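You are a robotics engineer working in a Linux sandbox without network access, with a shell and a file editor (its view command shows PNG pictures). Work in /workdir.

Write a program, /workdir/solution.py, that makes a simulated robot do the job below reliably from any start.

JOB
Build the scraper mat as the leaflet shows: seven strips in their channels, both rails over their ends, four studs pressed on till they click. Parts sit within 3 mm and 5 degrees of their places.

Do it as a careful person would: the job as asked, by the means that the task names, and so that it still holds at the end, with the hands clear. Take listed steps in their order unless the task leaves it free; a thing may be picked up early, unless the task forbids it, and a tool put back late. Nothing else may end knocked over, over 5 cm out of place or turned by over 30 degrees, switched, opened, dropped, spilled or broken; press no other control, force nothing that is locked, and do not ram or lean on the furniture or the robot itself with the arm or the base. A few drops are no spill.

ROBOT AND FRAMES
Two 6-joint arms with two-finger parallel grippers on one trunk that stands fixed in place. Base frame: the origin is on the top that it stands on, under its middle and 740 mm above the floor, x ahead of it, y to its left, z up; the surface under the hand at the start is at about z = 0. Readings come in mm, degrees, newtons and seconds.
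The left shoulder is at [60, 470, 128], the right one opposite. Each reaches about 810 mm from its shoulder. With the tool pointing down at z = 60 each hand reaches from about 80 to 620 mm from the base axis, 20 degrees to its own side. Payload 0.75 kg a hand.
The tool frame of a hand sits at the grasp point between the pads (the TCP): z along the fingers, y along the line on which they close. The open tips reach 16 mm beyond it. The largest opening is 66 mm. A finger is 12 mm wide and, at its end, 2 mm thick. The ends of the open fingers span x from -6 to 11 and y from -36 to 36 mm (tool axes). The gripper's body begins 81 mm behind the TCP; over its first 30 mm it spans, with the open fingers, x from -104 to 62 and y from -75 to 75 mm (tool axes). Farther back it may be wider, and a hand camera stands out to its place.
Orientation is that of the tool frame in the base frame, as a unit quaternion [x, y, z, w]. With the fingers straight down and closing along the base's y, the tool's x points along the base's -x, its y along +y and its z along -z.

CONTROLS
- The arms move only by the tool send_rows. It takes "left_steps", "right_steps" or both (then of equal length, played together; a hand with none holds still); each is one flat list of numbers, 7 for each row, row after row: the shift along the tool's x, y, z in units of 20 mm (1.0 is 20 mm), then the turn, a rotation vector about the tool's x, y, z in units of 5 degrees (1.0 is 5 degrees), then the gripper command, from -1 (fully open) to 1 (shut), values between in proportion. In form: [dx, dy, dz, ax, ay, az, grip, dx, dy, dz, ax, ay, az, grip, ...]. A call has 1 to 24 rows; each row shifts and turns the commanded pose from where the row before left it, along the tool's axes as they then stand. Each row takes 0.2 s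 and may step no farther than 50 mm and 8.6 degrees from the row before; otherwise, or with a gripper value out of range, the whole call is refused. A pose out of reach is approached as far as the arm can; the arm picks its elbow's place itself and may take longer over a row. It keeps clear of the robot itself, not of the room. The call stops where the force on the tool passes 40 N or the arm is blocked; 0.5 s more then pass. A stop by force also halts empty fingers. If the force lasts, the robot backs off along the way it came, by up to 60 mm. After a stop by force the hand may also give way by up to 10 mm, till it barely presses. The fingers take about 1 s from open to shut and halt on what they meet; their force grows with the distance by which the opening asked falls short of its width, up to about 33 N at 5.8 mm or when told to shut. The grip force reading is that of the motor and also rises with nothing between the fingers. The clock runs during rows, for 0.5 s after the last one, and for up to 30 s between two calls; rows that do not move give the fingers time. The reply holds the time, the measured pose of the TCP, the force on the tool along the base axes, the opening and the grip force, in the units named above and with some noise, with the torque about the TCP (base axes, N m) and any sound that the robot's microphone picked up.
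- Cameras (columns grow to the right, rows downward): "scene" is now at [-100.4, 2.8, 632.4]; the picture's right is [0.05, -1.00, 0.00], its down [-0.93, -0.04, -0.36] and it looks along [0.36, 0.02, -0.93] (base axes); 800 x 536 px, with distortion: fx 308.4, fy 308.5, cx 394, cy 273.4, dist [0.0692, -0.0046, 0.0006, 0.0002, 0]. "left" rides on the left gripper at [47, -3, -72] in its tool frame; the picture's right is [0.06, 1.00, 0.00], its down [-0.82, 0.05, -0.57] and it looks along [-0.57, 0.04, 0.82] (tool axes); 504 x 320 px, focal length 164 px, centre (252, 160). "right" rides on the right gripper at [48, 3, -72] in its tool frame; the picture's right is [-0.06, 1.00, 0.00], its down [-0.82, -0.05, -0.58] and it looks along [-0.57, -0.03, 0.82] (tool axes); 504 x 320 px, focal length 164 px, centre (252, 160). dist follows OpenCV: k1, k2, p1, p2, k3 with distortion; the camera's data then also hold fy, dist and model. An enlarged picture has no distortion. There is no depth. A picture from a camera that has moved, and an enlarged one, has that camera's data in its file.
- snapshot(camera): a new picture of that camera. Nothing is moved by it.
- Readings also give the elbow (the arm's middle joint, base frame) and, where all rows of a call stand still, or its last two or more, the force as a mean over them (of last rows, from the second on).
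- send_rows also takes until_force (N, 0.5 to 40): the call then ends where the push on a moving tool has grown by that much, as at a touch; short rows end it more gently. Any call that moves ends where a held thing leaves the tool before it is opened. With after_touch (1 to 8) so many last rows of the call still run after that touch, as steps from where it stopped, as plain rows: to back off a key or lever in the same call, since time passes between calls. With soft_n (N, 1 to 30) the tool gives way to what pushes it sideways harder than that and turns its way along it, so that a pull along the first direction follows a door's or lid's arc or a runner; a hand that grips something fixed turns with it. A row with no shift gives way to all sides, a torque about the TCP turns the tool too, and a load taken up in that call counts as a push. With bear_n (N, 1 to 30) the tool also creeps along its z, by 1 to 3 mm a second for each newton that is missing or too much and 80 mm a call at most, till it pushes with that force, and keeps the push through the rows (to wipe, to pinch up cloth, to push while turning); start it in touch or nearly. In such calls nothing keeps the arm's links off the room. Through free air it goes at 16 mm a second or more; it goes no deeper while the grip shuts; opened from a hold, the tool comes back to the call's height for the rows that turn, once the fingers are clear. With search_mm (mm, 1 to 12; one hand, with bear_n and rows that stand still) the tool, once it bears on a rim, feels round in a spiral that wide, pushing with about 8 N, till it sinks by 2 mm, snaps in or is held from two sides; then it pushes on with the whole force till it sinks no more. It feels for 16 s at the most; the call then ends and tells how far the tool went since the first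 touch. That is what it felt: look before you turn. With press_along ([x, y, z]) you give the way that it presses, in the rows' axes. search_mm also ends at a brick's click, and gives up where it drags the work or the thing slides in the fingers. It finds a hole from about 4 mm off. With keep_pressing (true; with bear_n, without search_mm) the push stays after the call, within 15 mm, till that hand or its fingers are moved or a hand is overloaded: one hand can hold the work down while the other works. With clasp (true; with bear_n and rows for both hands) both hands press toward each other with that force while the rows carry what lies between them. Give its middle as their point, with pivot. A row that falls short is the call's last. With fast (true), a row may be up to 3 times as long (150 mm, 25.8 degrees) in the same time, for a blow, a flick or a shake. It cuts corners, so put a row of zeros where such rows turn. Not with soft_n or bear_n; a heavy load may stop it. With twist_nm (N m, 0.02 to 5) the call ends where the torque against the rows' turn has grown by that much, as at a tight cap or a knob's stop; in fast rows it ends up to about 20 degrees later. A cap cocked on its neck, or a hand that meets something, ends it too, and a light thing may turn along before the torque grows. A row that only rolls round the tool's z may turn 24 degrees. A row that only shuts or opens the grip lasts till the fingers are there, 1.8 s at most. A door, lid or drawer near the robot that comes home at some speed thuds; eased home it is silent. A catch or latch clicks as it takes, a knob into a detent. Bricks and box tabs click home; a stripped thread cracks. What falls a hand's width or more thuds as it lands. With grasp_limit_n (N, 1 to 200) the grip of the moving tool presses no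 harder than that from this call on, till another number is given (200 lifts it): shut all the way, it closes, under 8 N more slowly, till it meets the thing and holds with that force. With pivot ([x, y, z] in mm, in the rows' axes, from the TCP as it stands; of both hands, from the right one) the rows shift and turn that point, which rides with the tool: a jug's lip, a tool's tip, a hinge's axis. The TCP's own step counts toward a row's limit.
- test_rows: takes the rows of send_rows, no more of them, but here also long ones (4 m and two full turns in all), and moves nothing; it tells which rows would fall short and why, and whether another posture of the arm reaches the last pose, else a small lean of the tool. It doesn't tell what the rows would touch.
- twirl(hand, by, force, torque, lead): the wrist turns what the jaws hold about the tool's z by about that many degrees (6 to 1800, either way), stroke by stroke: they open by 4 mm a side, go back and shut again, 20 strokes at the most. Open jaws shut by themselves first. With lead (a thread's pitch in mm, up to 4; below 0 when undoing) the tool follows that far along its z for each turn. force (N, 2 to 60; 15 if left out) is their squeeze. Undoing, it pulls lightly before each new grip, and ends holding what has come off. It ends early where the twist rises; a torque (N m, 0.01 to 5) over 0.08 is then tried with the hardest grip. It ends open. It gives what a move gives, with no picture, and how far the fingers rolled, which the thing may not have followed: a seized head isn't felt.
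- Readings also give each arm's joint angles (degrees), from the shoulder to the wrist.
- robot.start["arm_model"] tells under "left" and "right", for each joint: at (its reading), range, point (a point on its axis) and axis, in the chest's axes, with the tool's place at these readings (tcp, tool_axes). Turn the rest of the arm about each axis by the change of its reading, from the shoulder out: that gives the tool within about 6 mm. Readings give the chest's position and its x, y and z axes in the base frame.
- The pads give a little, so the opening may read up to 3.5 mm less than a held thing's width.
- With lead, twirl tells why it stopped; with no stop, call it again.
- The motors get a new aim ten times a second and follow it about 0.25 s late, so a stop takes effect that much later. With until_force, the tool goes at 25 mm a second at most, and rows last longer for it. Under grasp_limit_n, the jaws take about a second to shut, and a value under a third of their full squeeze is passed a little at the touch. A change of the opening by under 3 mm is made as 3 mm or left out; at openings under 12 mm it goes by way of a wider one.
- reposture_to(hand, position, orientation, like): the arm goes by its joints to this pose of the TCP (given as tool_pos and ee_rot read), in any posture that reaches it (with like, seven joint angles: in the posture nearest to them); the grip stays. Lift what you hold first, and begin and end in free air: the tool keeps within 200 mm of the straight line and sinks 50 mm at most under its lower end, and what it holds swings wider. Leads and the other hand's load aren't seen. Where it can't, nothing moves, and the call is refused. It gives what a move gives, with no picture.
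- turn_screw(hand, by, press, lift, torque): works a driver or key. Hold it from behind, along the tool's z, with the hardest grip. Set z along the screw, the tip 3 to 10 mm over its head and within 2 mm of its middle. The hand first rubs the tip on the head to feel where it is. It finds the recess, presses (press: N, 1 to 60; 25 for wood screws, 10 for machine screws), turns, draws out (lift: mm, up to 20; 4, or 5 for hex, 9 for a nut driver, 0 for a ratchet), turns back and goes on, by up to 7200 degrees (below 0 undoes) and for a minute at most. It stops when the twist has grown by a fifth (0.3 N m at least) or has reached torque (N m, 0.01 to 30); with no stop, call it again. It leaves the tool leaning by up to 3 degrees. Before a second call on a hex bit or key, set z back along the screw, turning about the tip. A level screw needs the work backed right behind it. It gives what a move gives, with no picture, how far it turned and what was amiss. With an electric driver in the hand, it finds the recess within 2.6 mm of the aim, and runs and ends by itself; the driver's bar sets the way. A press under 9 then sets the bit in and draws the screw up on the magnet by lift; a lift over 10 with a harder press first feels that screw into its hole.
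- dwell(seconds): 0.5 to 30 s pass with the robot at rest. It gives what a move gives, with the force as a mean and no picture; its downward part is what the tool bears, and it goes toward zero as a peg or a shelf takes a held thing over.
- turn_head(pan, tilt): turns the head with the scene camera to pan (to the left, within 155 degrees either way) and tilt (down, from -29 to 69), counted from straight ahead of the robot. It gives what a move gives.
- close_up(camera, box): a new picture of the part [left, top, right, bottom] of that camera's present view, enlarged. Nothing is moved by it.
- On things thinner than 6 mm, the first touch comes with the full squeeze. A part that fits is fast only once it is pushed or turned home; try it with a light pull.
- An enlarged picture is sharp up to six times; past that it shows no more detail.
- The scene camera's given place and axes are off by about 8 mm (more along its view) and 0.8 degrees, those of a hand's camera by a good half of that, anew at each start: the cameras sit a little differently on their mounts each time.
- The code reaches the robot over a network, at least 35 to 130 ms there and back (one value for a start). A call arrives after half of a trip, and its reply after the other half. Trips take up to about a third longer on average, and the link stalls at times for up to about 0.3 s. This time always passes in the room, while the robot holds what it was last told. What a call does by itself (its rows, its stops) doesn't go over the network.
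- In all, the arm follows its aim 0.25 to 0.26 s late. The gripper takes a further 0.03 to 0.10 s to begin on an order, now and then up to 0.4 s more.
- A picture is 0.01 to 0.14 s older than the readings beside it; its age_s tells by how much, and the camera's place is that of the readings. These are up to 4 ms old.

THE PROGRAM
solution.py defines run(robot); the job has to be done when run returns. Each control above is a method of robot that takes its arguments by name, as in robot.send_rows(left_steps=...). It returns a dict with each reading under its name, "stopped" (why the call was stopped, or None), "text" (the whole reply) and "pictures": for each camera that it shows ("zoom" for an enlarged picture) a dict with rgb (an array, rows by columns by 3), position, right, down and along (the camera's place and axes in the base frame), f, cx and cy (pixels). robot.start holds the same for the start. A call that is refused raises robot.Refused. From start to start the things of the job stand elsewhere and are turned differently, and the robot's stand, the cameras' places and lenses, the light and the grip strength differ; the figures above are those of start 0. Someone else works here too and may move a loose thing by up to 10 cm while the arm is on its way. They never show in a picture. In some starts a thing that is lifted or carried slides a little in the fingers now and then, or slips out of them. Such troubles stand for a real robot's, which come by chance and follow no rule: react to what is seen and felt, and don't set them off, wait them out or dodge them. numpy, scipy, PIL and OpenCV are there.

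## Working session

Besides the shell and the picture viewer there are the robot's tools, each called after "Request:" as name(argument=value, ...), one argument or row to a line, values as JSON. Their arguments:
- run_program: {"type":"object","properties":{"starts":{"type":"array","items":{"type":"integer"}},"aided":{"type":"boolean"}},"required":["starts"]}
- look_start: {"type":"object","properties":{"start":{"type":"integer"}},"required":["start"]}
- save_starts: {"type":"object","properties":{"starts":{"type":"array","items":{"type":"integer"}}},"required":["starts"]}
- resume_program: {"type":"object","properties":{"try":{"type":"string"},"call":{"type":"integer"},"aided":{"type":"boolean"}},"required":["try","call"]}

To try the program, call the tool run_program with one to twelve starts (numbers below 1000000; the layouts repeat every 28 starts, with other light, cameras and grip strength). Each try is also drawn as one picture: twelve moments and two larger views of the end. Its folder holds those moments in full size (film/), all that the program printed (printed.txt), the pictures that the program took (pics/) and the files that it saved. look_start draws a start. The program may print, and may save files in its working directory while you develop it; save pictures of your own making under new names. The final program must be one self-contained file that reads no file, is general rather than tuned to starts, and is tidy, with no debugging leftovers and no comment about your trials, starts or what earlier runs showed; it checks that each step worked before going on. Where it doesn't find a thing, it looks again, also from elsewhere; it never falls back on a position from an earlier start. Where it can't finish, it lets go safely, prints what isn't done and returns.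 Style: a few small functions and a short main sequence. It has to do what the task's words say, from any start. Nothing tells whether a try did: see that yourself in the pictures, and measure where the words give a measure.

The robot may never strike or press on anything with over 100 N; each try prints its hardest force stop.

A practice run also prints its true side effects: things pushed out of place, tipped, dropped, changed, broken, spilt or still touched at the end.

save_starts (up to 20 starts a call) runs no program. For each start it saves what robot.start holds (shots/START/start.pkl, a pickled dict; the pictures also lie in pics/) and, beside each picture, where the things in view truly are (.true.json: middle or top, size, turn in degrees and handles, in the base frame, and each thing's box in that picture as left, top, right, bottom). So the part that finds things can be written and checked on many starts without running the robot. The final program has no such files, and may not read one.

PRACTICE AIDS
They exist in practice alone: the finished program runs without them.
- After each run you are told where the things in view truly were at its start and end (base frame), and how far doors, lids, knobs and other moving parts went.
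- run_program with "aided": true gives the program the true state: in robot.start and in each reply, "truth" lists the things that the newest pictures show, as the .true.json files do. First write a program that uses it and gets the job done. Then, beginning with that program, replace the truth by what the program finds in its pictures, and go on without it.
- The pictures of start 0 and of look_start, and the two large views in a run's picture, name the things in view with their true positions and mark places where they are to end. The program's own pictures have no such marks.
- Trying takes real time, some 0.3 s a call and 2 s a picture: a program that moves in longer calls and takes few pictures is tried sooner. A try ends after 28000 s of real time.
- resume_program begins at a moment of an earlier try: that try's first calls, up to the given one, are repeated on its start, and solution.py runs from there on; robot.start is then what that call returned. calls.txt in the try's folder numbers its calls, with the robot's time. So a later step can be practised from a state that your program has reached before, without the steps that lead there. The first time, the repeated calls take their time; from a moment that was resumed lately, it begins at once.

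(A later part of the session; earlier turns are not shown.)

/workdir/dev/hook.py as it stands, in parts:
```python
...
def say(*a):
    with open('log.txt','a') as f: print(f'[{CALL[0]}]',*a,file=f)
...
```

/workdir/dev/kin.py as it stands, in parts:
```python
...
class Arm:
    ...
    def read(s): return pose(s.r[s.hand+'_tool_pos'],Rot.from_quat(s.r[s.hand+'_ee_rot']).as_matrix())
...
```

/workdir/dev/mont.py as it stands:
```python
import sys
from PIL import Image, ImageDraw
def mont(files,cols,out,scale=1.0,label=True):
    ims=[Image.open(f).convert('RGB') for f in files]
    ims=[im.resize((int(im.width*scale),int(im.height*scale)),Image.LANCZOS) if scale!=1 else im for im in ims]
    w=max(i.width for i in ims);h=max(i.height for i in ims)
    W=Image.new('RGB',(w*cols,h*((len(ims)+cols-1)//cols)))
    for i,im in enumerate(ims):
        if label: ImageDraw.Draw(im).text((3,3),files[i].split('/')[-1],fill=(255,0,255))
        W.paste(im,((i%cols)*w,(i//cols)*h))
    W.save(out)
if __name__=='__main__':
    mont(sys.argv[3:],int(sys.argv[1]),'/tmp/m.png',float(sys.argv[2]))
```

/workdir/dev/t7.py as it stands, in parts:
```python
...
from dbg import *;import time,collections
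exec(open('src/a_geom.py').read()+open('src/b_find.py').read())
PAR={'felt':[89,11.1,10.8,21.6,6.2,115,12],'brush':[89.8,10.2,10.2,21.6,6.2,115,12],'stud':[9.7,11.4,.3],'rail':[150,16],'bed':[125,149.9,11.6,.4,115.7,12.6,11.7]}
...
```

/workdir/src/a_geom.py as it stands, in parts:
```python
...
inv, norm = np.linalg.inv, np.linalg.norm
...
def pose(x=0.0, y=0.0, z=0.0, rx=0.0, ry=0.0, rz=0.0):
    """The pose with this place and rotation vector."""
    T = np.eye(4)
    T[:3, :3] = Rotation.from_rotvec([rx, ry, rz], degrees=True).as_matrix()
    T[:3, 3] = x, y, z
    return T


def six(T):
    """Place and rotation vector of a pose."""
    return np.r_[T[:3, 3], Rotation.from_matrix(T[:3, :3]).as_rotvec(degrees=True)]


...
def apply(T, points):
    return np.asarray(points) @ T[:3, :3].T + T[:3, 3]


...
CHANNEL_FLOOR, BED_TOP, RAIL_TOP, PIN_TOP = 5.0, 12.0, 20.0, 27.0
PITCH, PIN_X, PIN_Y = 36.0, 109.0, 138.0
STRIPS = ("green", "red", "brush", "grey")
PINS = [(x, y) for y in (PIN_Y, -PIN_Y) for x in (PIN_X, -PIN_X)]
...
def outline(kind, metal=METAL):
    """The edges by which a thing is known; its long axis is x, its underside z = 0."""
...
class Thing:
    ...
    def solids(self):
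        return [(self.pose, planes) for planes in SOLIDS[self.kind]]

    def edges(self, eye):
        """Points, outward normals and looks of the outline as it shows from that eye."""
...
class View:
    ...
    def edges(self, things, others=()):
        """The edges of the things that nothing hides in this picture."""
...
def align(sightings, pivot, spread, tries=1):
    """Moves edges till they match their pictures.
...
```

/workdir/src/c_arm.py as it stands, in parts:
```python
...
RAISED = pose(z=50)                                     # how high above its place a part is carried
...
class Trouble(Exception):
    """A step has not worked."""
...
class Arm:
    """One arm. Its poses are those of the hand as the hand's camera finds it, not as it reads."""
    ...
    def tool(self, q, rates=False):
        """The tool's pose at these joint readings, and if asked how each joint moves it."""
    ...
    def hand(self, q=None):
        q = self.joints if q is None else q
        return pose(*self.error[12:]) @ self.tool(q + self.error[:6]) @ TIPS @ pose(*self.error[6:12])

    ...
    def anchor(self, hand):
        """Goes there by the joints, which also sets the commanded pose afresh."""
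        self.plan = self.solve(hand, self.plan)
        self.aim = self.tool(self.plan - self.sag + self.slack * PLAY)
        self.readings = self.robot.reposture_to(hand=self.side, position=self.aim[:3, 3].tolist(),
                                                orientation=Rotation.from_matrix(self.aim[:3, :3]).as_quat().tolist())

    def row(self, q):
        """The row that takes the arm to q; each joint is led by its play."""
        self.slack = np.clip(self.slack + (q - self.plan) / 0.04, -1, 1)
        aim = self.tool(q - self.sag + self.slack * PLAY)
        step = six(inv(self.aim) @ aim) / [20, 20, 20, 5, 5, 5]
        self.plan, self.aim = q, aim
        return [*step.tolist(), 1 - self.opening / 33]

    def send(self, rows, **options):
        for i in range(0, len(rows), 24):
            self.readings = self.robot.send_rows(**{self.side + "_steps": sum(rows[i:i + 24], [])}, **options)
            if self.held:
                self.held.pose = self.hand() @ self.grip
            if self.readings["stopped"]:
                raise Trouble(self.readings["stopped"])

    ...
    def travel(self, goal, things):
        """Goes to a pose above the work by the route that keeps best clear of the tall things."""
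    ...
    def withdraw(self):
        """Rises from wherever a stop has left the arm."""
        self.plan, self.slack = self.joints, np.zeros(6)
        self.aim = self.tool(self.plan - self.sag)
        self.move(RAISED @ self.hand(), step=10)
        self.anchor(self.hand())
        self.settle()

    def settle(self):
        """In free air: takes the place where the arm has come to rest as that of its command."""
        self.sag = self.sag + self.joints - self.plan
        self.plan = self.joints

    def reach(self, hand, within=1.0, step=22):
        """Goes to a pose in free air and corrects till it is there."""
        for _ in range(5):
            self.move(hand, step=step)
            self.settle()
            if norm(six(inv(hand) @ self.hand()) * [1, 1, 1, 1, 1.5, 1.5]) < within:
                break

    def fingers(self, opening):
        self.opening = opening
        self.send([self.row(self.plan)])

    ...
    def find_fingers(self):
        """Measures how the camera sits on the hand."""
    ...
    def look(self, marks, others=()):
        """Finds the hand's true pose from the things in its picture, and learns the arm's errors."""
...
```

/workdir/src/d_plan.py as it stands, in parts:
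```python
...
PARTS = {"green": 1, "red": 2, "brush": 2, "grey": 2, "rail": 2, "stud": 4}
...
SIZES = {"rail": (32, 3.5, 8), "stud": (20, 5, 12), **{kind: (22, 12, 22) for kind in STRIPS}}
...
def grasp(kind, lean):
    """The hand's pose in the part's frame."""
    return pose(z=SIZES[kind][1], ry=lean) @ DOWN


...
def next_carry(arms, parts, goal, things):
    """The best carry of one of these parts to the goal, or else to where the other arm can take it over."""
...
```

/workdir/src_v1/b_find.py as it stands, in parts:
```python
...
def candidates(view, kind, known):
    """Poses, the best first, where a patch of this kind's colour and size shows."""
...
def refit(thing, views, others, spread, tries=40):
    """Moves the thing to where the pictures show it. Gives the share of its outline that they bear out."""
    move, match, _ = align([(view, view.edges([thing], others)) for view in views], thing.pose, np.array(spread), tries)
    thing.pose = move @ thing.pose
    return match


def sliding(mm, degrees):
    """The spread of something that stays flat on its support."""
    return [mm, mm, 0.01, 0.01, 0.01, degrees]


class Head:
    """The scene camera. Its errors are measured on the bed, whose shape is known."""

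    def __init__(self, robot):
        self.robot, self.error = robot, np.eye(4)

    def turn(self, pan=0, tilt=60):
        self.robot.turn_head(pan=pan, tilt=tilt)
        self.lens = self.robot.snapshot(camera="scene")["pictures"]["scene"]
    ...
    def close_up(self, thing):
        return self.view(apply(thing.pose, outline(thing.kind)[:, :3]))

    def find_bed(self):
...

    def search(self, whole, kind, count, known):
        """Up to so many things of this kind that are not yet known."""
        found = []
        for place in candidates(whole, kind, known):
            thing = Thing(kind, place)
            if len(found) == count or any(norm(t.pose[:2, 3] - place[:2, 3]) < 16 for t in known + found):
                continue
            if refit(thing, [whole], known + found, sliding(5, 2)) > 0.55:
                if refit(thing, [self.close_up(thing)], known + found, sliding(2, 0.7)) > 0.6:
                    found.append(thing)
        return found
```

```bash
cd /workdir && python - <<'E'
b=open('src/b_find.py').read()
old=b[b.index('    def search(self'):]
new='''    def search(self, whole, kind, count, known):
        """Up to so many things of this kind that are not yet known."""
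        found = []
        for place in candidates(whole, kind, known) if count > 0 else ():
            thing = Thing(kind, place)
            if len(found) == count or any(norm(t.pose[:2, 3] - place[:2, 3]) < 16 for t in known + found):
                continue
            if refit(thing, [whole], known + found, sliding(5, 2)) > 0.55:
                if refit(thing, [self.close_up(thing)], known + found, sliding(2, 0.7)) > 0.6:
                    found.append(thing)
        return found
'''
b=b.replace(old,new)
b=b.replace('''class Head:''','''def apart(kind, a, b):
    """The farthest that any point of such a thing lies apart at two poses."""
    points = outline(kind)[:, :3] * (kind != "stud")
    return norm(apply(a, points) - apply(b, points), axis=1).max()


def lies_there(thing, view, others, within):
    """Whether the picture shows the thing where it is thought to be."""
    seen = Thing(thing.kind, thing.pose, thing.on_bed)
    return refit(seen, [view], [t for t in others if t is not thing], sliding(2, 0.7)) > 0.55 and apart(thing.kind, seen.pose, thing.pose) < within


class Head:''')
open('src/b_find.py','w').write(b)
E
cat > src/e_job.py <<'E'


# ---------------------------------------------------------------- the job

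STEPS = ([(STRIPS[abs(k)], pose(0, PITCH * k, CHANNEL_FLOOR)) for k in (0, 1, -1, 2, -2, 3, -3)]
         + [("rail", pose(x, 0, BED_TOP, rz=90)) for x in (PIN_X, -PIN_X)]
         + [("stud", pose(x, y, RAIL_TOP)) for x, y in PINS])


class Job:
    """What is known of the table, and the steps of the work."""

    def __init__(self, robot):
        self.robot, self.head = robot, Head(robot)
        self.arms = [Arm(robot, side) for side in ("left", "right")]
        self.bed, self.fitted, self.loose = None, [], []
        self.stand = Thing("robot", pose())

    @property
    def mat(self):
        return [self.bed] + self.fitted

    @property
    def things(self):
        return self.mat + self.loose + [self.stand]

    def set_up(self):
        for arm in self.arms:
            arm.anchor(arm.home)
            arm.settle()
            arm.find_fingers()
        self.head.turn()
        self.bed = self.head.find_bed()

    def follow_bed(self, arm=None):
        """The bed isn't fixed: finds it again, with what is fitted to it. Gives the picture."""
        view = self.head.close_up(self.bed)
        view.solids = arm.solids() if arm else []
        move, match, _ = align([(view, view.edges([self.bed], self.things))], self.bed.pose, np.array(sliding(2, 0.5)), 20)
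        say('bed',match,six(inv(self.bed.pose)@move@self.bed.pose))
        if match < 0.5:
            raise Trouble("the bed has moved")
        for thing in self.mat:
            thing.pose = move @ thing.pose
        return view

    def survey(self):
        self.follow_bed()
        whole = self.head.view()
        self.loose = [thing for thing in self.loose if lies_there(thing, whole, self.things, 3)]
        for kind, count in {"leaflet": 1, **PARTS}.items():
            self.loose += self.head.search(whole, kind, count - sum(t.kind == kind for t in self.things), self.things)

    def aim_at(self, arm, thing):
        """Finds the hand's place, and that of the thing under it."""
        view, _ = arm.look(self.mat + [t for t in self.loose if t.kind in PARTS], self.things)
        if refit(thing, [view], self.things, sliding(2, 0.5)) < 0.6:
            raise Trouble("it is no longer there")

    def pick(self, carry):
        arm, thing = carry.arm, carry.thing
        width, tips, height = SIZES[thing.kind]
        hold = grasp(thing.kind, carry.lean)
        thing.pose, arm.opening = carry.source, width + 11
        arm.travel(pose(z=72 - tips) @ thing.pose @ hold, self.things)
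        self.aim_at(arm, thing)
        arm.reach(pose(z=height - tips + 8) @ thing.pose @ hold, 2.5)
        self.aim_at(arm, thing)
        arm.reach(thing.pose @ hold, 1.5, 5)
        arm.fingers(0)
        if not width - 4 < arm.gap < width + 2:
            raise Trouble("the grasp has missed")
        self.aim_at(arm, thing)
        arm.held, arm.grip = thing, inv(arm.hand()) @ thing.pose
        say('GRIP',thing.kind,six(hold@arm.grip))
        arm.move(RAISED @ arm.hand(), step=10)
        arm.settle()

    def sight(self, arm):
        """Measures afresh where the bed, the hand and the part in it are."""
        above = self.follow_bed(arm)
        view, _ = arm.look(self.mat, self.things)
        above.solids = arm.solids()
        refit(arm.held, [view, above], self.things, [1.5, 0.5, 1, 1, 2, 0.7])
        arm.grip = inv(arm.hand()) @ arm.held.pose
        say('SIGHT',six(inv(self.bed.pose)@arm.held.pose),'grip',six(self.hold@arm.grip))

    def let_go(self, arm):
        arm.held, arm.plan, arm.slack = None, arm.joints, np.zeros(6)
        arm.fingers(arm.gap + 10)
        arm.settle()
        arm.move(RAISED @ arm.hand(), step=10)

    def put_down(self, arm, spot):
        thing = arm.held
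        view, _ = arm.look(self.mat + [t for t in self.loose if t.kind in PARTS and t is not thing], self.things)
        refit(thing, [view], self.things, [1.5, 0.5, 1, 1, 2, 0.7])
        arm.grip = inv(arm.hand()) @ thing.pose
        arm.reach(pose(z=8) @ spot @ inv(arm.grip), 3, 10)
        arm.move(pose(z=-2) @ spot @ inv(arm.grip), step=4)
        self.let_go(arm)
        self.loose.remove(thing)

    def fit_strip(self, arm, place, turn):
        """Sets one corner into the channel, slides it home against the walls and lays the strip flat."""
        side = np.sign(arm.shoulder[1])

        def at(end, wall, depth, pitch, roll):
            corner = pose(115.8 - end, side * (12.6 - wall), BED_TOP - CHANNEL_FLOOR - depth)
            tilted = corner @ pose(ry=pitch) @ pose(rx=-side * roll) @ pose(-115, -side * 12, 0)
            return self.bed.pose @ place @ tilted @ turn @ inv(arm.grip)

        arm.reach(at(4, 5, -10, 2, 12), 2, 10)
        self.sight(arm)
        arm.reach(at(4, 5, -6, 2, 12), 1.2)
        for stage in ((4, 5, 4, 2, 12), (-3, 5, 5, 2, 12), (-3, 5, 5, 0, 12), (-2, -2.5, 6, 0, 12), (-1, -1.5, 7.5, 0, 0)):
            arm.move(at(*stage), step=4)
        self.sight(arm)

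    def fit_rail(self, arm, place, turn):
        rail = arm.held
        holes = [(PIN_Y, 0, 0), (-PIN_Y, 0, 0)]
        def off():
            goal = self.bed.pose @ place @ turn
            return apply(rail.pose, holes) - apply(goal, holes)
        def at(z): return pose(z=z - BED_TOP) @ self.bed.pose @ place @ turn @ inv(arm.grip)
        arm.reach(at(PIN_TOP + 8), 2, 10)
        self.sight(arm)
        for attempt in range(4):
            arm.reach(at(PIN_TOP + 2.5), 0.8)
            self.sight(arm); say('RAIL hover',off().ravel())
            arm.reach(at(PIN_TOP + 2.5), 0.8); say('RAIL hover',off().ravel())
            arm.move(at(21), step=2); say('RAIL down',off().ravel())
            self.sight(arm); say('RAIL down',off().ravel())
            if off()[:,2].max() < 13: break
            arm.move(*[pose(r*np.cos(a),r*np.sin(a))@at(20) for r,a in zip(np.linspace(1,3,12),np.arange(12)*np.pi/3)], at(20),step=4); say('RAIL wiggle',off().ravel())
            self.sight(arm); say('RAIL wiggled',off().ravel())
            if off()[:,2].max() < 13: break
            arm.move(at(PIN_TOP + 6), step=4)

    def fit_stud(self, arm, place, turn):
        stud = arm.held
        def off(): return six(inv(self.bed.pose @ place) @ stud.pose)[:5]
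        def at(z): return pose(z=z - RAIL_TOP) @ self.bed.pose @ place @ turn @ inv(arm.grip)
        arm.reach(at(PIN_TOP + 8), 2, 10)
        self.sight(arm)
        for attempt in range(4):
            arm.reach(at(PIN_TOP + 2), 0.8)
            self.sight(arm); say('STUD hover',off())
            arm.reach(at(PIN_TOP + 2), 0.8); say('STUD hover',off())
            arm.move(at(20), step=2); say('STUD down',off())
            self.sight(arm); say('STUD down',off())
            if off()[2] < 5.5: break
            arm.move(*[pose(r*np.cos(a),r*np.sin(a))@at(20) for r,a in zip(np.linspace(1,3,12),np.arange(12)*np.pi/3)], at(20),step=4); say('STUD wiggle',off())
            if off()[2] < 5.5: break
            arm.move(at(PIN_TOP + 6), step=4)
        q0=arm.plan;J=arm.tool(arm.joints,True);w=(J[0][:3,:3]@J[1][:3])[2]/1000*(180/np.pi)
        for F in (5,10,15,20,25,30):
            arm.send([arm.row(q0-np.degrees(F*w/np.array([43,265,227,10,37,10]))*[1,1,1,.3,.3,0])]*1);say('STUD press',F,off())
            if 'click' in arm.readings['text']: break
        arm.send([arm.row(q0)]);say('STUD eased',off())
        self.sight(arm)

    def carry_out(self, carry, place):
        arm, thing = carry.arm, carry.thing
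        self.hold=grasp(thing.kind, carry.lean)
        say('CARRY',arm.side,thing.kind,carry.lean,carry.cost,six(carry.source),six(carry.goal))
        self.pick(carry)
        arm.travel(RAISED @ carry.goal @ inv(arm.grip), self.things)
        if carry.goal[2, 3] < 1:
            self.put_down(arm, carry.goal)
        else:
            turn = inv(self.bed.pose @ place) @ carry.goal
            thing.on_bed = True
            arm.look(self.mat, self.things)
            {"rail": self.fit_rail, "stud": self.fit_stud}.get(thing.kind, self.fit_strip)(arm, place, turn)
            self.let_go(arm)
            self.loose.remove(thing)
            thing.pose = self.bed.pose @ place
            self.fitted.append(thing)
        arm.travel(arm.home, self.things)
        if thing.on_bed:
            say('SEATED',thing.kind,lies_there(thing,self.follow_bed(),self.things,1.8))
        return thing.on_bed


def run(robot):
    job = Job(robot)
    job.set_up()
    for kind, place in STEPS[FIRST:]:
        for attempt in range(4):
            job.survey()
            parts = [t for t in job.loose if t.kind == kind]
            carry = next_carry(job.arms, parts, job.bed.pose @ place, job.things)
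            try:
                if job.carry_out(carry, place):
                    break
            except Trouble as trouble:
                say('TROUBLE', trouble)
                carry.arm.held = None
                carry.arm.fingers(40)
                carry.arm.withdraw()
                carry.arm.travel(carry.arm.home, job.things)
E
cat > build.sh <<'E'
cat src/a_geom.py src/b_find.py src/c_arm.py src/d_plan.py src/e_job.py dev/hook.py > solution.py; echo "FIRST=${1:-0}" >> solution.py
E
sh build.sh 7; python -c "import solution"
```

```text
(no output)
```

Request:
run_program(
  starts=[18,22],
)

```text
start 18: the program crashed; ended at 272 s after 249 calls; force stops 0; side effects: none; picture: runs/012_start18/film.png
truly, at the start (base frame, mm): grey felt strip middle [374.0, -151.0, 11.0], turned -84.0 degrees; black brush strip middle [384.0, 297.0, 11.0], turned -92.0 degrees; red felt strip middle [315.0, 408.0, 11.0], turned -90.0 degrees; green felt strip middle [180.0, -212.0, 11.0], turned -90.0 degrees; red felt strip middle [356.0, -92.0, 11.0], turned -91.0 degrees; black brush strip middle [368.0, 482.0, 11.0], turned -103.0 degrees; grey felt strip middle [321.0, 353.0, 11.0], turned -95.0 degrees; locking rail middle [290.0, 566.0, 4.0], turned -3.0 degrees; locking rail middle [406.0, -393.0, 4.0], turned -149.0 degrees; yellow press stud middle [175.0, -54.0, 6.0], turned 3.0 degrees; yellow press stud middle [440.0, -249.0, 6.0], turned 119.0 degrees; yellow press stud middle [116.0, -40.0, 6.0], turned -138.0 degrees; yellow press stud middle [83.0, -307.0, 6.0], turned -50.0 degrees; rubber mat bed middle [345.0, 100.0, 14.0], turned -90.0 degrees; leaflet middle [616.0, 86.0, 133.0], turned -89.0 degrees
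truly, at the end (base frame, mm): grey felt strip middle [374.0, -151.0, 11.0], turned -84.0 degrees; black brush strip middle [384.0, 297.0, 11.0], turned -92.0 degrees; red felt strip middle [315.0, 408.0, 11.0], turned -90.0 degrees; green felt strip middle [180.0, -212.0, 11.0], turned -90.0 degrees; red felt strip middle [356.0, -92.0, 11.0], turned -91.0 degrees; black brush strip middle [368.0, 482.0, 11.0], turned -103.0 degrees; grey felt strip middle [321.0, 353.0, 11.0], turned -95.0 degrees; locking rail middle [455.0, 121.0, 24.0], turned -90.0 degrees; locking rail middle [253.0, 100.0, 24.0], turned -90.0 degrees; yellow press stud middle [175.0, -54.0, 6.0], turned 3.0 degrees; yellow press stud middle [131.0, -3.0, 18.0], turned 152.0 degrees; yellow press stud middle [116.0, -40.0, 6.0], turned -138.0 degrees; yellow press stud middle [130.0, -1.0, 6.0], turned -89.0 degrees
Traceback (most recent call last):
  File "solution.py", line 957, in run
    try: _run(Rec(robot))
         ~~~~^^^^^^^^^^^^
  File "solution.py", line 901, in run
    carry = next_carry(job.arms, parts, job.bed.pose @ place, job.things)
  File "solution.py", line 692, in next_carry
    if min(cost for cost, _ in options) > RELAY:
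       ~~~^^^^^^^^^^^^^^^^^^^^^^^^^^^^^
ValueError: min() iterable argument is empty

start 22: the program crashed; ended at 204 s after 208 calls; force stops 0; side effects: wj rail is still touched; wj stud is still touched; picture: runs/012_start22/film.png
truly, at the start (base frame, mm): grey felt strip middle [350.0, -197.0, 11.0], turned -88.0 degrees; black brush strip middle [304.0, 231.0, 11.0], turned -92.0 degrees; red felt strip middle [416.0, 381.0, 11.0], turned -94.0 degrees; green felt strip middle [337.0, -297.0, 11.0], turned -119.0 degrees; red felt strip middle [283.0, -135.0, 11.0], turned -90.0 degrees; black brush strip middle [416.0, 452.0, 11.0], turned -99.0 degrees; grey felt strip middle [458.0, 321.0, 11.0], turned 89.0 degrees; locking rail middle [439.0, 609.0, 4.0], turned -177.0 degrees; locking rail middle [365.0, -440.0, 4.0], turned -10.0 degrees; yellow press stud middle [146.0, 82.0, 6.0], turned -53.0 degrees; yellow press stud middle [142.0, -34.0, 6.0], turned -178.0 degrees; yellow press stud middle [594.0, -215.0, 6.0], turned 69.0 degrees; yellow press stud middle [98.0, -94.0, 6.0], turned -124.0 degrees; rubber mat bed middle [345.0, 50.0, 14.0], turned -90.0 degrees; leaflet middle [616.0, 52.0, 133.0], turned -88.0 degrees
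truly, at the end (base frame, mm): grey felt strip middle [350.0, -197.0, 11.0], turned -88.0 degrees; black brush strip middle [304.0, 231.0, 11.0], turned -92.0 degrees; red felt strip middle [416.0, 381.0, 11.0], turned -94.0 degrees; green felt strip middle [337.0, -297.0, 11.0], turned -119.0 degrees; red felt strip middle [283.0, -135.0, 11.0], turned -90.0 degrees; black brush strip middle [416.0, 452.0, 11.0], turned -99.0 degrees; grey felt strip middle [458.0, 321.0, 11.0], turned 89.0 degrees; locking rail middle [450.0, 49.0, 16.0], turned 91.0 degrees; locking rail middle [230.0, 44.0, 24.0], turned 90.0 degrees; yellow press stud middle [447.0, 187.0, 26.0], turned -33.0 degrees; yellow press stud middle [142.0, -34.0, 6.0], turned -178.0 degrees; yellow press stud middle [594.0, -215.0, 6.0], turned 69.0 degrees; yellow press stud middle [98.0, -94.0, 6.0], turned -124.0 degrees; rubber mat bed middle [342.0, 47.0, 14.0], turned -89.0 degrees; leaflet middle [616.0, 52.0, 133.0], turned -88.0 degrees
Traceback (most recent call last):
  File "solution.py", line 957, in run
    try: _run(Rec(robot))
         ~~~~^^^^^^^^^^^^
  File "solution.py", line 903, in run
    if job.carry_out(carry, place):
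       ~~~~~~~~~~~~~^^^^^^^^^^^^^^
  File "solution.py", line 883, in carry_out
    {"rail": self.fit_rail, "stud": self.fit_stud}.get(thing.kind, self.fit_strip)(arm, place, turn)
    ~~~~~~~~~~~~~~~~~~~~~~~~~~~~~~~~~~~~~~~~~~~~~~~~~~~~~~~~~~~~~~~~~~~~~~~~~~~~~~^^^^^^^^^^^^^^^^^^
  File "solution.py", line 868, in fit_stud
    arm.send([arm.row(q0)]);say('STUD eased',off())
    ~~~~~~~~^^^^^^^^^^^^^^^
  File "solution.py", line 938, in _s
    try: _send(s,rows,**k)
         ~~~~~^^^^^^^^^^^^
  File "solution.py", line 517, in send
    self.readings = self.robot.send_rows(**{self.side + "_steps": sum(rows[i:i + 24], [])}, **options)
                    ~~~~~~~~~~~~~~~~~~~~^^^^^^^^^^^^^^^^^^^^^^^^^^^^^^^^^^^^^^^^^^^^^^^^^^^^^^^^^^^^^^
  File "solution.py", line 923, in f
    try: r=getattr(s.robot,n)(**k)
           ~~~~~~~~~~~~~~~~~~^^^^^
Refused: row 1 steps farther than a row can; nothing moved
```

```bash
cd /workdir && grep -E "CARRY|GRIP|SIGHT|RAIL|STUD|SEATED|TROUBLE|TEXT|STOP" runs/012_start22/log.txt | cut -c1-170; echo; grep -E "CARRY|GRIP|SIGHT|RAIL|STUD|SEATED|TROUBLE|TEXT|STOP" runs/012_start18/log.txt | cut -c1-170
```

```text
[23] CARRY left rail -12 2.7044855510459502 [458.5 609.2   0.    0.   -0.    2.1] [466.9  50.2  12.    0.   -0.  -90.7]
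[31] GRIP rail [-1.6 -0.   0.   0.1  0.2 -0.1]
[38] SIGHT [108.3  -0.7  35.4  -0.4   0.1 -90.3] grip [-1.3  0.   0.4  0.1 -0.1 -0.1]
[41] SIGHT [109.5  -0.2  29.9  -0.2  -0.  -90. ] grip [-1.3  0.2  1.1  0.  -0.1 -0.1]
[41] RAIL hover [ 0.4 -0.2 18.3  0.6 -0.2 17.5]
[45] RAIL hover [ 0.1 -0.3 17.4  0.3 -0.3 17.1]
[46] RAIL down [ 1.9 -0.  15.6  0.1 -0.  13.3]
[48] SIGHT [110.   -0.9  26.6  -0.3  -0.2 -89.6] grip [-1.1  0.1  0.7 -0.   0.1 -0. ]
[48] RAIL down [ 1.9 -0.9 15.4  0.1 -0.9 13.8]
[49] RAIL wiggle [1.4 0.1 9.8 0.  0.1 9. ]
[51] SIGHT [109.7   0.3  22.1  -2.2  -1.7 -89.5] grip [-1.2  0.2  1.2 -0.3 -2.1  0.2]
[51] RAIL wiggled [ 2.   0.4 16.  -0.5  0.1  4.1]
[59] SIGHT [110.   -1.1  29.8  -0.3  -0.6 -90.1] grip [-1.   0.1  1.  -0.4 -2.3  0.1]
[59] RAIL hover [ 0.6 -1.1 19.1  1.3 -1.1 16.4]
[62] RAIL hover [ 1.1  0.3 17.4  0.1  0.3 17.7]
[63] RAIL down [ 1.6 -0.4 13.2 -0.8 -0.4 11.9]
[65] SIGHT [109.4  -0.2  24.1  -1.3  -1.4 -89.5] grip [-1.1  0.   0.9 -0.5 -3.8  0.1]
[65] RAIL down [ 1.6 -0.2 16.3 -0.8 -0.3  7.9]
[66] RAIL wiggle [ 0.3 -0.3  6.4  0.2 -0.3  7.6]
[68] SIGHT [108.7  -0.5  17.9  -1.2  -1.1 -90.1] grip [-0.6 -0.1  0.1 -0.4 -5.5 -0.1]
[68] RAIL wiggled [-0.6 -0.4  9.5 -0.1 -0.5  2.4]
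[72] SEATED rail True
[74] CARRY right rail -12 0.7221348213085416 [ 372.3 -439.1    0.     0.     0.   -10.7] [249.1  52.7  12.   -0.    0.   89.2]
[81] GRIP rail [-1.1 -0.1 -0.5  0.2  0.1 -0.1]
[87] SIGHT [-109.2    1.8   34.4   -1.2    1.    89.9] grip [ 0.  -0.1 -1.   0.1  1.3 -0.2]
[92] SIGHT [-109.5    0.5   29.3   -0.8    0.7   89.9] grip [ 0.3 -0.2 -1.2 -0.1  2.3 -0.2]
[92] RAIL hover [-0.2  0.5 15.  -0.6  0.5 19.7]
[93] RAIL hover [ 0.   0.2 17.  -0.5  0.2 17.7]
[94] RAIL down [-0.1  0.6 14.5 -0.4  0.6 13.3]
[96] SIGHT [-109.1   -0.1   26.2   -0.6    0.3   90. ] grip [-0.4 -0.2 -1.1 -0.3  3.1 -0.1]
[96] RAIL down [-0.1 -0.1 12.9 -0.2 -0.1 15.5]
[97] RAIL wiggle [ 2.1  0.1 12.5  1.3  0.1 11.3]
[99] SIGHT [-107.5    0.3   24.1   -1.8    1.6   89.7] grip [-0.4 -0.2 -0.9 -0.5  5.5 -0.3]
[99] RAIL wiggled [ 2.3  0.2  6.9  0.8  0.4 17.3]
[105] SIGHT [-108.8    0.1   29.8   -3.6    3.1   89.3] grip [-1.3 -0.2 -1.  -0.7  9.8 -0.5]
[105] RAIL hover [ 1.9 -0.3  7.5 -1.5  0.5 28.2]
[110] RAIL hover [ 0.9  0.4 19.7 -0.   0.4 19.1]
[111] RAIL down [ 0.3  0.1 12.  -0.7  0.1 11.1]
[113] SIGHT [-108.7    1.    23.4   -1.8    1.3   89.3] grip [-1.4 -0.2 -1.1 -1.  12.  -0.8]
[113] RAIL down [ 2.1  0.9  6.6 -1.4  1.1 16.2]
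[114] RAIL wiggle [ 0.8  0.6 11.7  0.5  0.6  8.7]
[116] SIGHT [-108.2    0.1   22.1   -1.9    1.4   89.6] grip [-2.  -0.3 -1.  -1.3 14.8 -1.1]
[116] RAIL wiggled [ 1.7 -0.   5.1 -0.   0.2 15.2]
[124] SIGHT [-107.9   -0.4   28.3   -3.3    2.9   90. ] grip [-3.3 -0.2 -1.8 -1.5 18.8 -0.7]
[124] RAIL hover [ 1.  -0.7  6.8  1.2 -0.  25.7]
[129] RAIL hover [-2.   0.3 17.6 -1.3  0.3 17.9]
[130] RAIL down [-0.4  0.3 11.8  0.3  0.3 10.7]
[132] SIGHT [-108.5   -0.5   22.1   -1.5    1.3   89.9] grip [-4.3 -0.3 -2.1 -1.6 20.8 -0.8]
[132] RAIL down [ 0.7 -0.6  5.8  0.2 -0.4 14.3]
[133] RAIL wiggle [ 2.3 -1.1  8.   0.9 -1.1  7.7]
[135] SIGHT [-107.3   -0.1   19.6   -2.2    2.3   89.9] grip [-4.  -0.3 -2.7 -1.8 23.8 -0.6]
[135] RAIL wiggled [ 1.8 -0.3  0.6  1.5  0.1 14.5]
[139] SIGHT [-108.2    0.    29.7   -4.8    4.7   90. ] grip [-5.5 -0.4 -2.3 -2.1 29.7 -0.3]
[139] RAIL hover [ 0.7 -0.7  3.3  1.   0.8 32.2]
[142] RAIL hover [ 0.8 -0.2 17.9 -0.3 -0.2 17.7]
[143] RAIL down [ 0.8 -0.8 13.1  1.1 -0.8 11.9]
[145] SIGHT [-107.    -0.    24.5   -2.6    1.8   90.6] grip [-6.5 -0.8 -2.4 -2.1 32.9  0.5]
[145] RAIL down [ 0.5 -0.2  5.8  3.4  0.2 19.3]
[146] RAIL wiggle [ 0.3 -0.5 10.6 -0.5 -0.5  9.4]
[148] SIGHT [-108.9   -0.9   21.6   -1.1    0.3   89.9] grip [-7.3 -0.8 -2.3 -2.2 34.   0.6]
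[148] RAIL wiggled [ 0.4 -0.9  7.5 -0.2 -0.9 11.7]
[153] SEATED rail False
[155] CARRY left stud 0 0.04278538888577091 [159.   86.1   0.   -0.   -0.  -80. ] [462.2 187.3  20.   -0.   -0.  -59.4]
[165] GRIP stud [ 0.4  0.1  1.5 -0.3 -0.2  0.4]
[172] SIGHT [108.5 137.9  33.5   0.1   0.2 -59.8] grip [ 0.1  0.1  1.6 -0.3 -0.2  0.4]
[179] SIGHT [109.8 137.7  29.7   0.   -0.2 -60.1] grip [-0.1  0.1  1.8 -0.3 -0.2  0.4]
[179] STUD hover [ 0.8 -0.3  9.7  0.  -0.2]
[184] STUD hover [ 0.2  0.2  9.4 -0.1  0.1]
[185] STUD down [ 1.  -0.7  6.4  0.2 -0.6]
[187] SIGHT [110.5 136.7  27.    0.2  -0.7 -60.2] grip [-0.1  0.1  1.9 -0.3 -0.2  0.4]
[187] STUD down [ 1.5 -1.3  7.   0.2 -0.7]
[188] STUD wiggle [ 0.3 -1.9  5.9  0.1 -0.7]
[194] SIGHT [107.7 139.   28.2   0.1   0.2 -59.8] grip [-0.5  0.1  2.  -0.3 -0.2  0.4]
[194] STUD hover [-1.3  1.   8.2  0.1  0.2]
[197] STUD hover [ 0.4 -0.2  8.9  0.   0. ]
[198] STUD down [-0.7 -1.1  5.9  0.1 -0.2]
[200] SIGHT [109.1 137.4  26.3   0.2  -0.2 -59.7] grip [-0.5  0.1  2.2 -0.3 -0.2  0.4]
[200] STUD down [ 0.1 -0.6  6.3  0.2 -0.2]
[201] STUD wiggle [-1.  -0.3  1.6  0.2  0.3]
[202] STUD press 5 [-0.9 -0.4  1.5  0.1  0.1]
[203] STUD press 10 [-0.7 -0.5  1.7  0.1 -0.2]
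[204] STUD press 15 [-0.7 -0.1  1.6  0.2 -0.3]
[205] STUD press 20 [-0.8  0.   0.7  0.2 -0.2]
[206] STUD press 25 [-1.3  0.4  0.3  0.2 -0.1]
[207] STUD press 30 [-1.1  1.3 -1.7  0.2 -0.2]

[22] CARRY left rail 0 1.3043291643352397 [312.  568.    0.    0.   -0.   -2.7] [454.4 101.5  12.    0.    0.  -90.2]
[29] GRIP rail [ 0.4 -0.1  0.7 -0.1 -0.1 -0. ]
[40] SIGHT [109.8   1.9  37.9  -0.1  -0.1 -89.8] grip [-0.4  0.   1.4 -0.3 -0.2  0.1]
[45] SIGHT [109.    0.4  29.1   0.3   0.3 -90.2] grip [-0.   0.2  2.3 -0.3  0.1 -0.1]
[45] RAIL hover [-0.4  0.4 16.2  0.4  0.4 18. ]
[50] RAIL hover [-0.6  0.1 15.7 -1.   0.1 15.9]
[51] RAIL down [-1.   0.2 12.6 -0.9  0.2 13.2]
[53] SIGHT [108.2  -0.1  25.3   1.6   1.5 -90. ] grip [ 0.4  0.4  2.8 -0.2  1.9 -0.2]
[53] RAIL down [-0.9 -0.1  8.6 -0.6 -0.2 18. ]
[54] RAIL wiggle [-0.1 -0.1 10.3  1.8 -0.1  9.8]
[56] SIGHT [109.8  -0.2  22.5   2.4   2.3 -90.2] grip [ 0.3  0.4  3.2 -0.3  5.1  0. ]
[56] RAIL wiggled [ 0.4  0.   3.2  1.3 -0.4 17.7]
[61] SIGHT [108.8   0.4  30.    0.3   0.7 -90. ] grip [ 0.2  0.5  3.6 -0.3  5.7  0.1]
[61] RAIL hover [-0.2  0.4 16.5 -0.2  0.4 19.6]
[66] RAIL hover [-0.4  0.3 18.2 -0.2  0.3 17.4]
[67] RAIL down [ 2.9 -0.6 16.5  2.6 -0.6 15.8]
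[69] SIGHT [111.6  -0.5  27.5   1.2   0.4 -89.9] grip [ 0.   0.3  3.  -0.2  6.9  0.1]
[69] RAIL down [ 2.7 -0.5 13.1  2.5 -0.5 17.9]
[70] RAIL wiggle [ 3.7 -0.2 11.1  2.7 -0.2 10.3]
[72] SIGHT [112.4  -0.   23.1   2.5   2.3 -90. ] grip [ 0.3  0.5  3.7 -0.3 10.  -0.1]
[72] RAIL wiggled [ 3.5  0.2  3.7  3.4 -0.2 18.4]
[80] SIGHT [109.2  -1.1  30.5   0.2  -0.2 -90.3] grip [ 0.1  0.5  3.7 -0.2 10.4  0. ]
[80] RAIL hover [-0.6 -1.1 18.5  0.9 -1.1 18.5]
[85] RAIL hover [ 0.4  0.6 17.8 -0.3  0.6 18.7]
[86] RAIL down [-1.  -0.7 13.2  0.5 -0.7 12.6]
[88] SIGHT [108.7  -1.5  25.2   1.5   1.2 -90.5] grip [ 0.6  0.5  3.7 -0.1 12.3 -0.2]
[88] RAIL down [-1.4 -1.4  9.   0.9 -1.6 17.3]
[89] RAIL wiggle [-1.6 -2.8 13.5  0.7 -2.9 12.2]
[91] SIGHT [108.6  -2.4  24.4   2.4   2.3 -90.6] grip [ 0.2  0.4  3.4 -0.2 15.5 -0.3]
[91] RAIL wiggled [-1.9 -2.2  5.1  1.  -2.6 19.7]
[97] SIGHT [109.   -0.3  30.   -0.2   0.3 -89.7] grip [ 0.2  0.5  3.7 -0.3 15.7 -0.2]
[97] RAIL hover [ 0.8 -0.3 17.7 -0.8 -0.3 18.2]
[100] RAIL hover [-0.5 -0.2 17.9 -0.8 -0.2 17. ]
[101] RAIL down [ 0.2 -0.6 13.4 -0.  -0.6 11.7]
[103] SIGHT [109.   -0.8  24.    1.9   1.4 -89.9] grip [ 0.2  0.4  3.4 -0.2 18.2 -0.1]
[103] RAIL down [ 0.3 -0.7  7.  -0.3 -0.8 17. ]
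[104] RAIL wiggle [-1.2 -1.2 13.1  0.6 -1.2 11.5]
[106] SIGHT [108.9  -1.5  24.7   2.2   2.  -90.3] grip [ 0.4  0.6  3.6 -0.2 21.2 -0.1]
[106] RAIL wiggled [-0.8 -1.3  6.2  0.7 -1.6 19.2]
[111] SEATED rail False
[113] CARRY right rail -12 2.7381751363200646 [ 404.6 -391.4   -0.    -0.     0.    31.1] [236.4 102.1  12.   -0.    0.   89.8]
[120] GRIP rail [-0.6  0.1  1.1  0.1  0.2 -0. ]
[126] SIGHT [-108.5    0.1   34.1    0.2   -0.3   90.2] grip [-0.2  0.1  0.9  0.3 -0.4  0. ]
[133] SIGHT [-108.9    2.5   27.8    0.1   -0.2   90.2] grip [ 1.9  0.1  0.7  0.3 -0.6  0. ]
[133] RAIL hover [-0.4  2.5 16.3  0.7  2.5 15.2]
[138] RAIL hover [-0.4 -0.3 18.5  0.4 -0.3 19.1]
[139] RAIL down [ 1.5 -0.1 14.3  0.1 -0.1 14.3]
[141] SIGHT [-108.3    0.9   26.5    0.2   -0.5   89.7] grip [ 2.7  0.   0.9  0.2 -1.   0. ]
[141] RAIL down [ 1.3  0.9 15.6  0.   0.9 13.5]
[142] RAIL wiggle [ 0.6  1.3 17.  -0.5  1.3 13.2]
[144] SIGHT [-109.     0.8   27.1    0.2   -0.7   89.7] grip [ 2.4 -0.   1.2  0.1 -0.8  0. ]
[144] RAIL wiggled [ 0.6  0.8 16.4 -0.6  0.8 13.8]
[151] SIGHT [-109.1    0.4   29.4    0.1   -0.5   90.1] grip [ 2.9 -0.   1.7  0.  -1.3  0.2]
[151] RAIL hover [-0.3  0.4 18.4  0.2  0.4 16.4]
[156] RAIL hover [-1.   0.1 15.7 -2.4  0.1 15.8]
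[157] RAIL down [-2.2 -0.1 13.9 -1.3 -0.1 14.5]
[159] SIGHT [-110.8   -0.5   26.7    0.3   -0.2   90.2] grip [ 2.4  0.   2.   0.2 -1.7  0.2]
[159] RAIL down [-2.2 -0.5 15.5 -1.3 -0.5 13.9]
[160] RAIL wiggle [ 1.   0.9 16.1  2.3  0.9 13.1]
[162] SIGHT [-107.5    0.9   26.9    0.2   -0.3   90.2] grip [ 2.2 -0.   2.3  0.2 -1.4  0.1]
[162] RAIL wiggled [ 1.   0.9 15.6  2.1  0.9 14.2]
[170] SIGHT [-109.8    0.5   34.5    0.6   -0.7   90.2] grip [ 2.2  0.   2.6  0.2 -1.9  0.1]
[170] RAIL hover [-1.2  0.5 24.5 -0.4  0.6 20.4]
[172] RAIL hover [ 0.7  0.5 17.6 -0.1  0.5 17.1]
[173] RAIL down [ 0.9  0.8 14.6 -0.2  0.8 13.2]
[175] SIGHT [-108.6    0.5   26.     0.5   -0.5   89.7] grip [ 1.9  0.   2.7  0.  -2.3  0.1]
[175] RAIL down [ 1.   0.5 15.6 -0.2  0.5 12.4]
[176] RAIL wiggle [ 0.3  1.3 14.3  0.2  1.3 12.8]
[178] SIGHT [-108.7    1.1   25.8    0.3   -0.7   89.9] grip [ 1.8  0.   2.9 -0.1 -2.6  0. ]
[178] RAIL wiggled [ 0.5  1.1 15.3  0.1  1.1 12.2]
[183] SIGHT [-108.3   -0.5   29.5   -0.1    0.1   90.3] grip [ 1.9 -0.   3.4 -0.1 -2.7  0.1]
[183] RAIL hover [ 0.  -0.5 17.3  1.3 -0.5 17.8]
[188] RAIL hover [ 0.4  0.6 17.7  1.1  0.6 16.7]
[189] RAIL down [ 1.3  0.3 14.   0.   0.3 13. ]
[191] SIGHT [-108.5    1.1   26.1    0.1   -0.8   89.8] grip [ 1.9 -0.   3.5 -0.3 -3.   0.1]
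[191] RAIL down [ 1.1  1.1 15.5 -0.   1.1 12.7]
[192] RAIL wiggle [ 0.6  1.  14.6 -0.6  1.  12.6]
[194] SIGHT [-109.     1.1   26.2    0.3   -0.4   89.7] grip [ 1.8 -0.1  4.  -0.3 -3.   0.1]
[194] RAIL wiggled [ 0.8  1.1 15.2 -0.7  1.1 13.1]
[200] SEATED rail False
[202] CARRY right stud 0 0.2477905110520423 [  82.8 -303.9    0.     0.    -0.    80. ] [130.   0.   0.   0.   0.  40.]
[215] GRIP stud [ 0.6 -0.1  2.6 -0.1 -0.6 -0.4]
[226] CARRY right stud 0 0.17366612596457048 [ 439.5 -247.2    0.    -0.     0.    20. ] [130.   0.   0.   0.   0.  40.]
[236] GRIP stud [-0.5 -0.  -0.7 -0.1 -0.2 -0.3]
```

```bash
cd /workdir && sed -n '/STUD wiggle \[-1/,$p' runs/012_start22/log.txt | cut -c1-200; tail -8 runs/012_start22/calls.txt | cut -c1-300; ls runs/012_start18/o00[45]*; python dev/mont.py 2 1 runs/012_start18/o0045_*.jpg runs/012_start18/o0053_*.jpg
```

```text
[201] STUD wiggle [-1.  -0.3  1.6  0.2  0.3]
[202]   l 1 at [461.6 186.4  24.3] off [ 1.4 -2.2  7.5] [-0.4 -0.7  0.3] dq [ 0.15 -0.65 -0.42 -0.09  0.32  0.52] F [ 7.6 -5.6 14.2] gap 18.5 33.3 t 199.4
[202] STUD press 5 [-0.9 -0.4  1.5  0.1  0.1]
[203]   l 1 at [461.7 186.3  24.5] off [ 3.8 -4.2 13.6] [-1.1 -1.6  0.3] dq [ 0.15 -1.37 -0.46 -0.05 -0.06  0.52] F [ 8.5 -5.1 18.5] gap 18.5 32.7 t 200.2
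[203] STUD press 10 [-0.7 -0.5  1.7  0.1 -0.2]
[204]   l 1 at [461.7 186.7  24.4] off [ 6.2 -5.7 19.4] [-1.6 -2.3  0.3] dq [ 0.15 -1.98 -0.61 -0.1  -0.24  0.52] F [ 9.1 -6.9 21.7] gap 18.5 33.2 t 201.1
[204] STUD press 15 [-0.7 -0.1  1.6  0.2 -0.3]
[205]   l 1 at [461.6 186.8  23.5] off [ 8.5 -7.6 24.4] [-2.1 -2.9  0.3] dq [ 0.15 -2.4  -0.95 -0.06 -0.23  0.52] F [-3.1  1.1 20.5] gap 18.5 33.4 t 201.9
[205] STUD press 20 [-0.8  0.   0.7  0.2 -0.2]
[206]   l 1 at [461.1 187.1  23.1] off [10.5 -9.3 29.7] [-2.5 -3.5  0.4] dq [ 0.15 -2.92 -1.19 -0.02 -0.21  0.52] F [ 6.7 -4.2 26.6] gap 18.5 32.5 t 202.8
[206] STUD press 25 [-1.3  0.4  0.3  0.2 -0.1]
[207]   l 1 at [461.3 188.1  21.1] off [ 13.2 -10.5  33.5] [-3.1 -4.2  0.5] dq [ 0.05 -3.44 -1.13  0.02 -0.69  0.52] F [ 8.  -7.5 27.1] gap 18.8 32.5 t 203.6
[207] STUD press 30 [-1.1  1.3 -1.7  0.2 -0.2]
[207] REFUSED send_rows row 1 steps farther than a row can; nothing moved
[207]   l 1 at [461.3 188.1  21.1] off [-1.1  1.3 -1.7] [ 0.1 -0.3  0.4] dq [ 0.05 -0.33  0.92 -0.23 -0.79  0.52] F [ 8.  -7.5 27.1] gap 18.8 32.5 t 203.6
200 195.2 s close_up
201 198.6 s send_rows
202 199.4 s send_rows
203 200.2 s send_rows
204 201.1 s send_rows
205 201.9 s send_rows
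206 202.8 s send_rows
207 203.6 s send_rows
runs/012_start18/o0040_5.jpg
runs/012_start18/o0040_6.jpg
runs/012_start18/o0040_7.jpg
runs/012_start18/o0045_0.jpg
runs/012_start18/o0045_8.jpg
runs/012_start18/o0045_9.jpg
runs/012_start18/o0053_1.jpg
runs/012_start18/o0053_2.jpg
runs/012_start18/o0053_3.jpg
runs/012_start18/o0056_4.jpg
runs/012_start18/o0056_5.jpg
runs/012_start18/o0056_6.jpg
```

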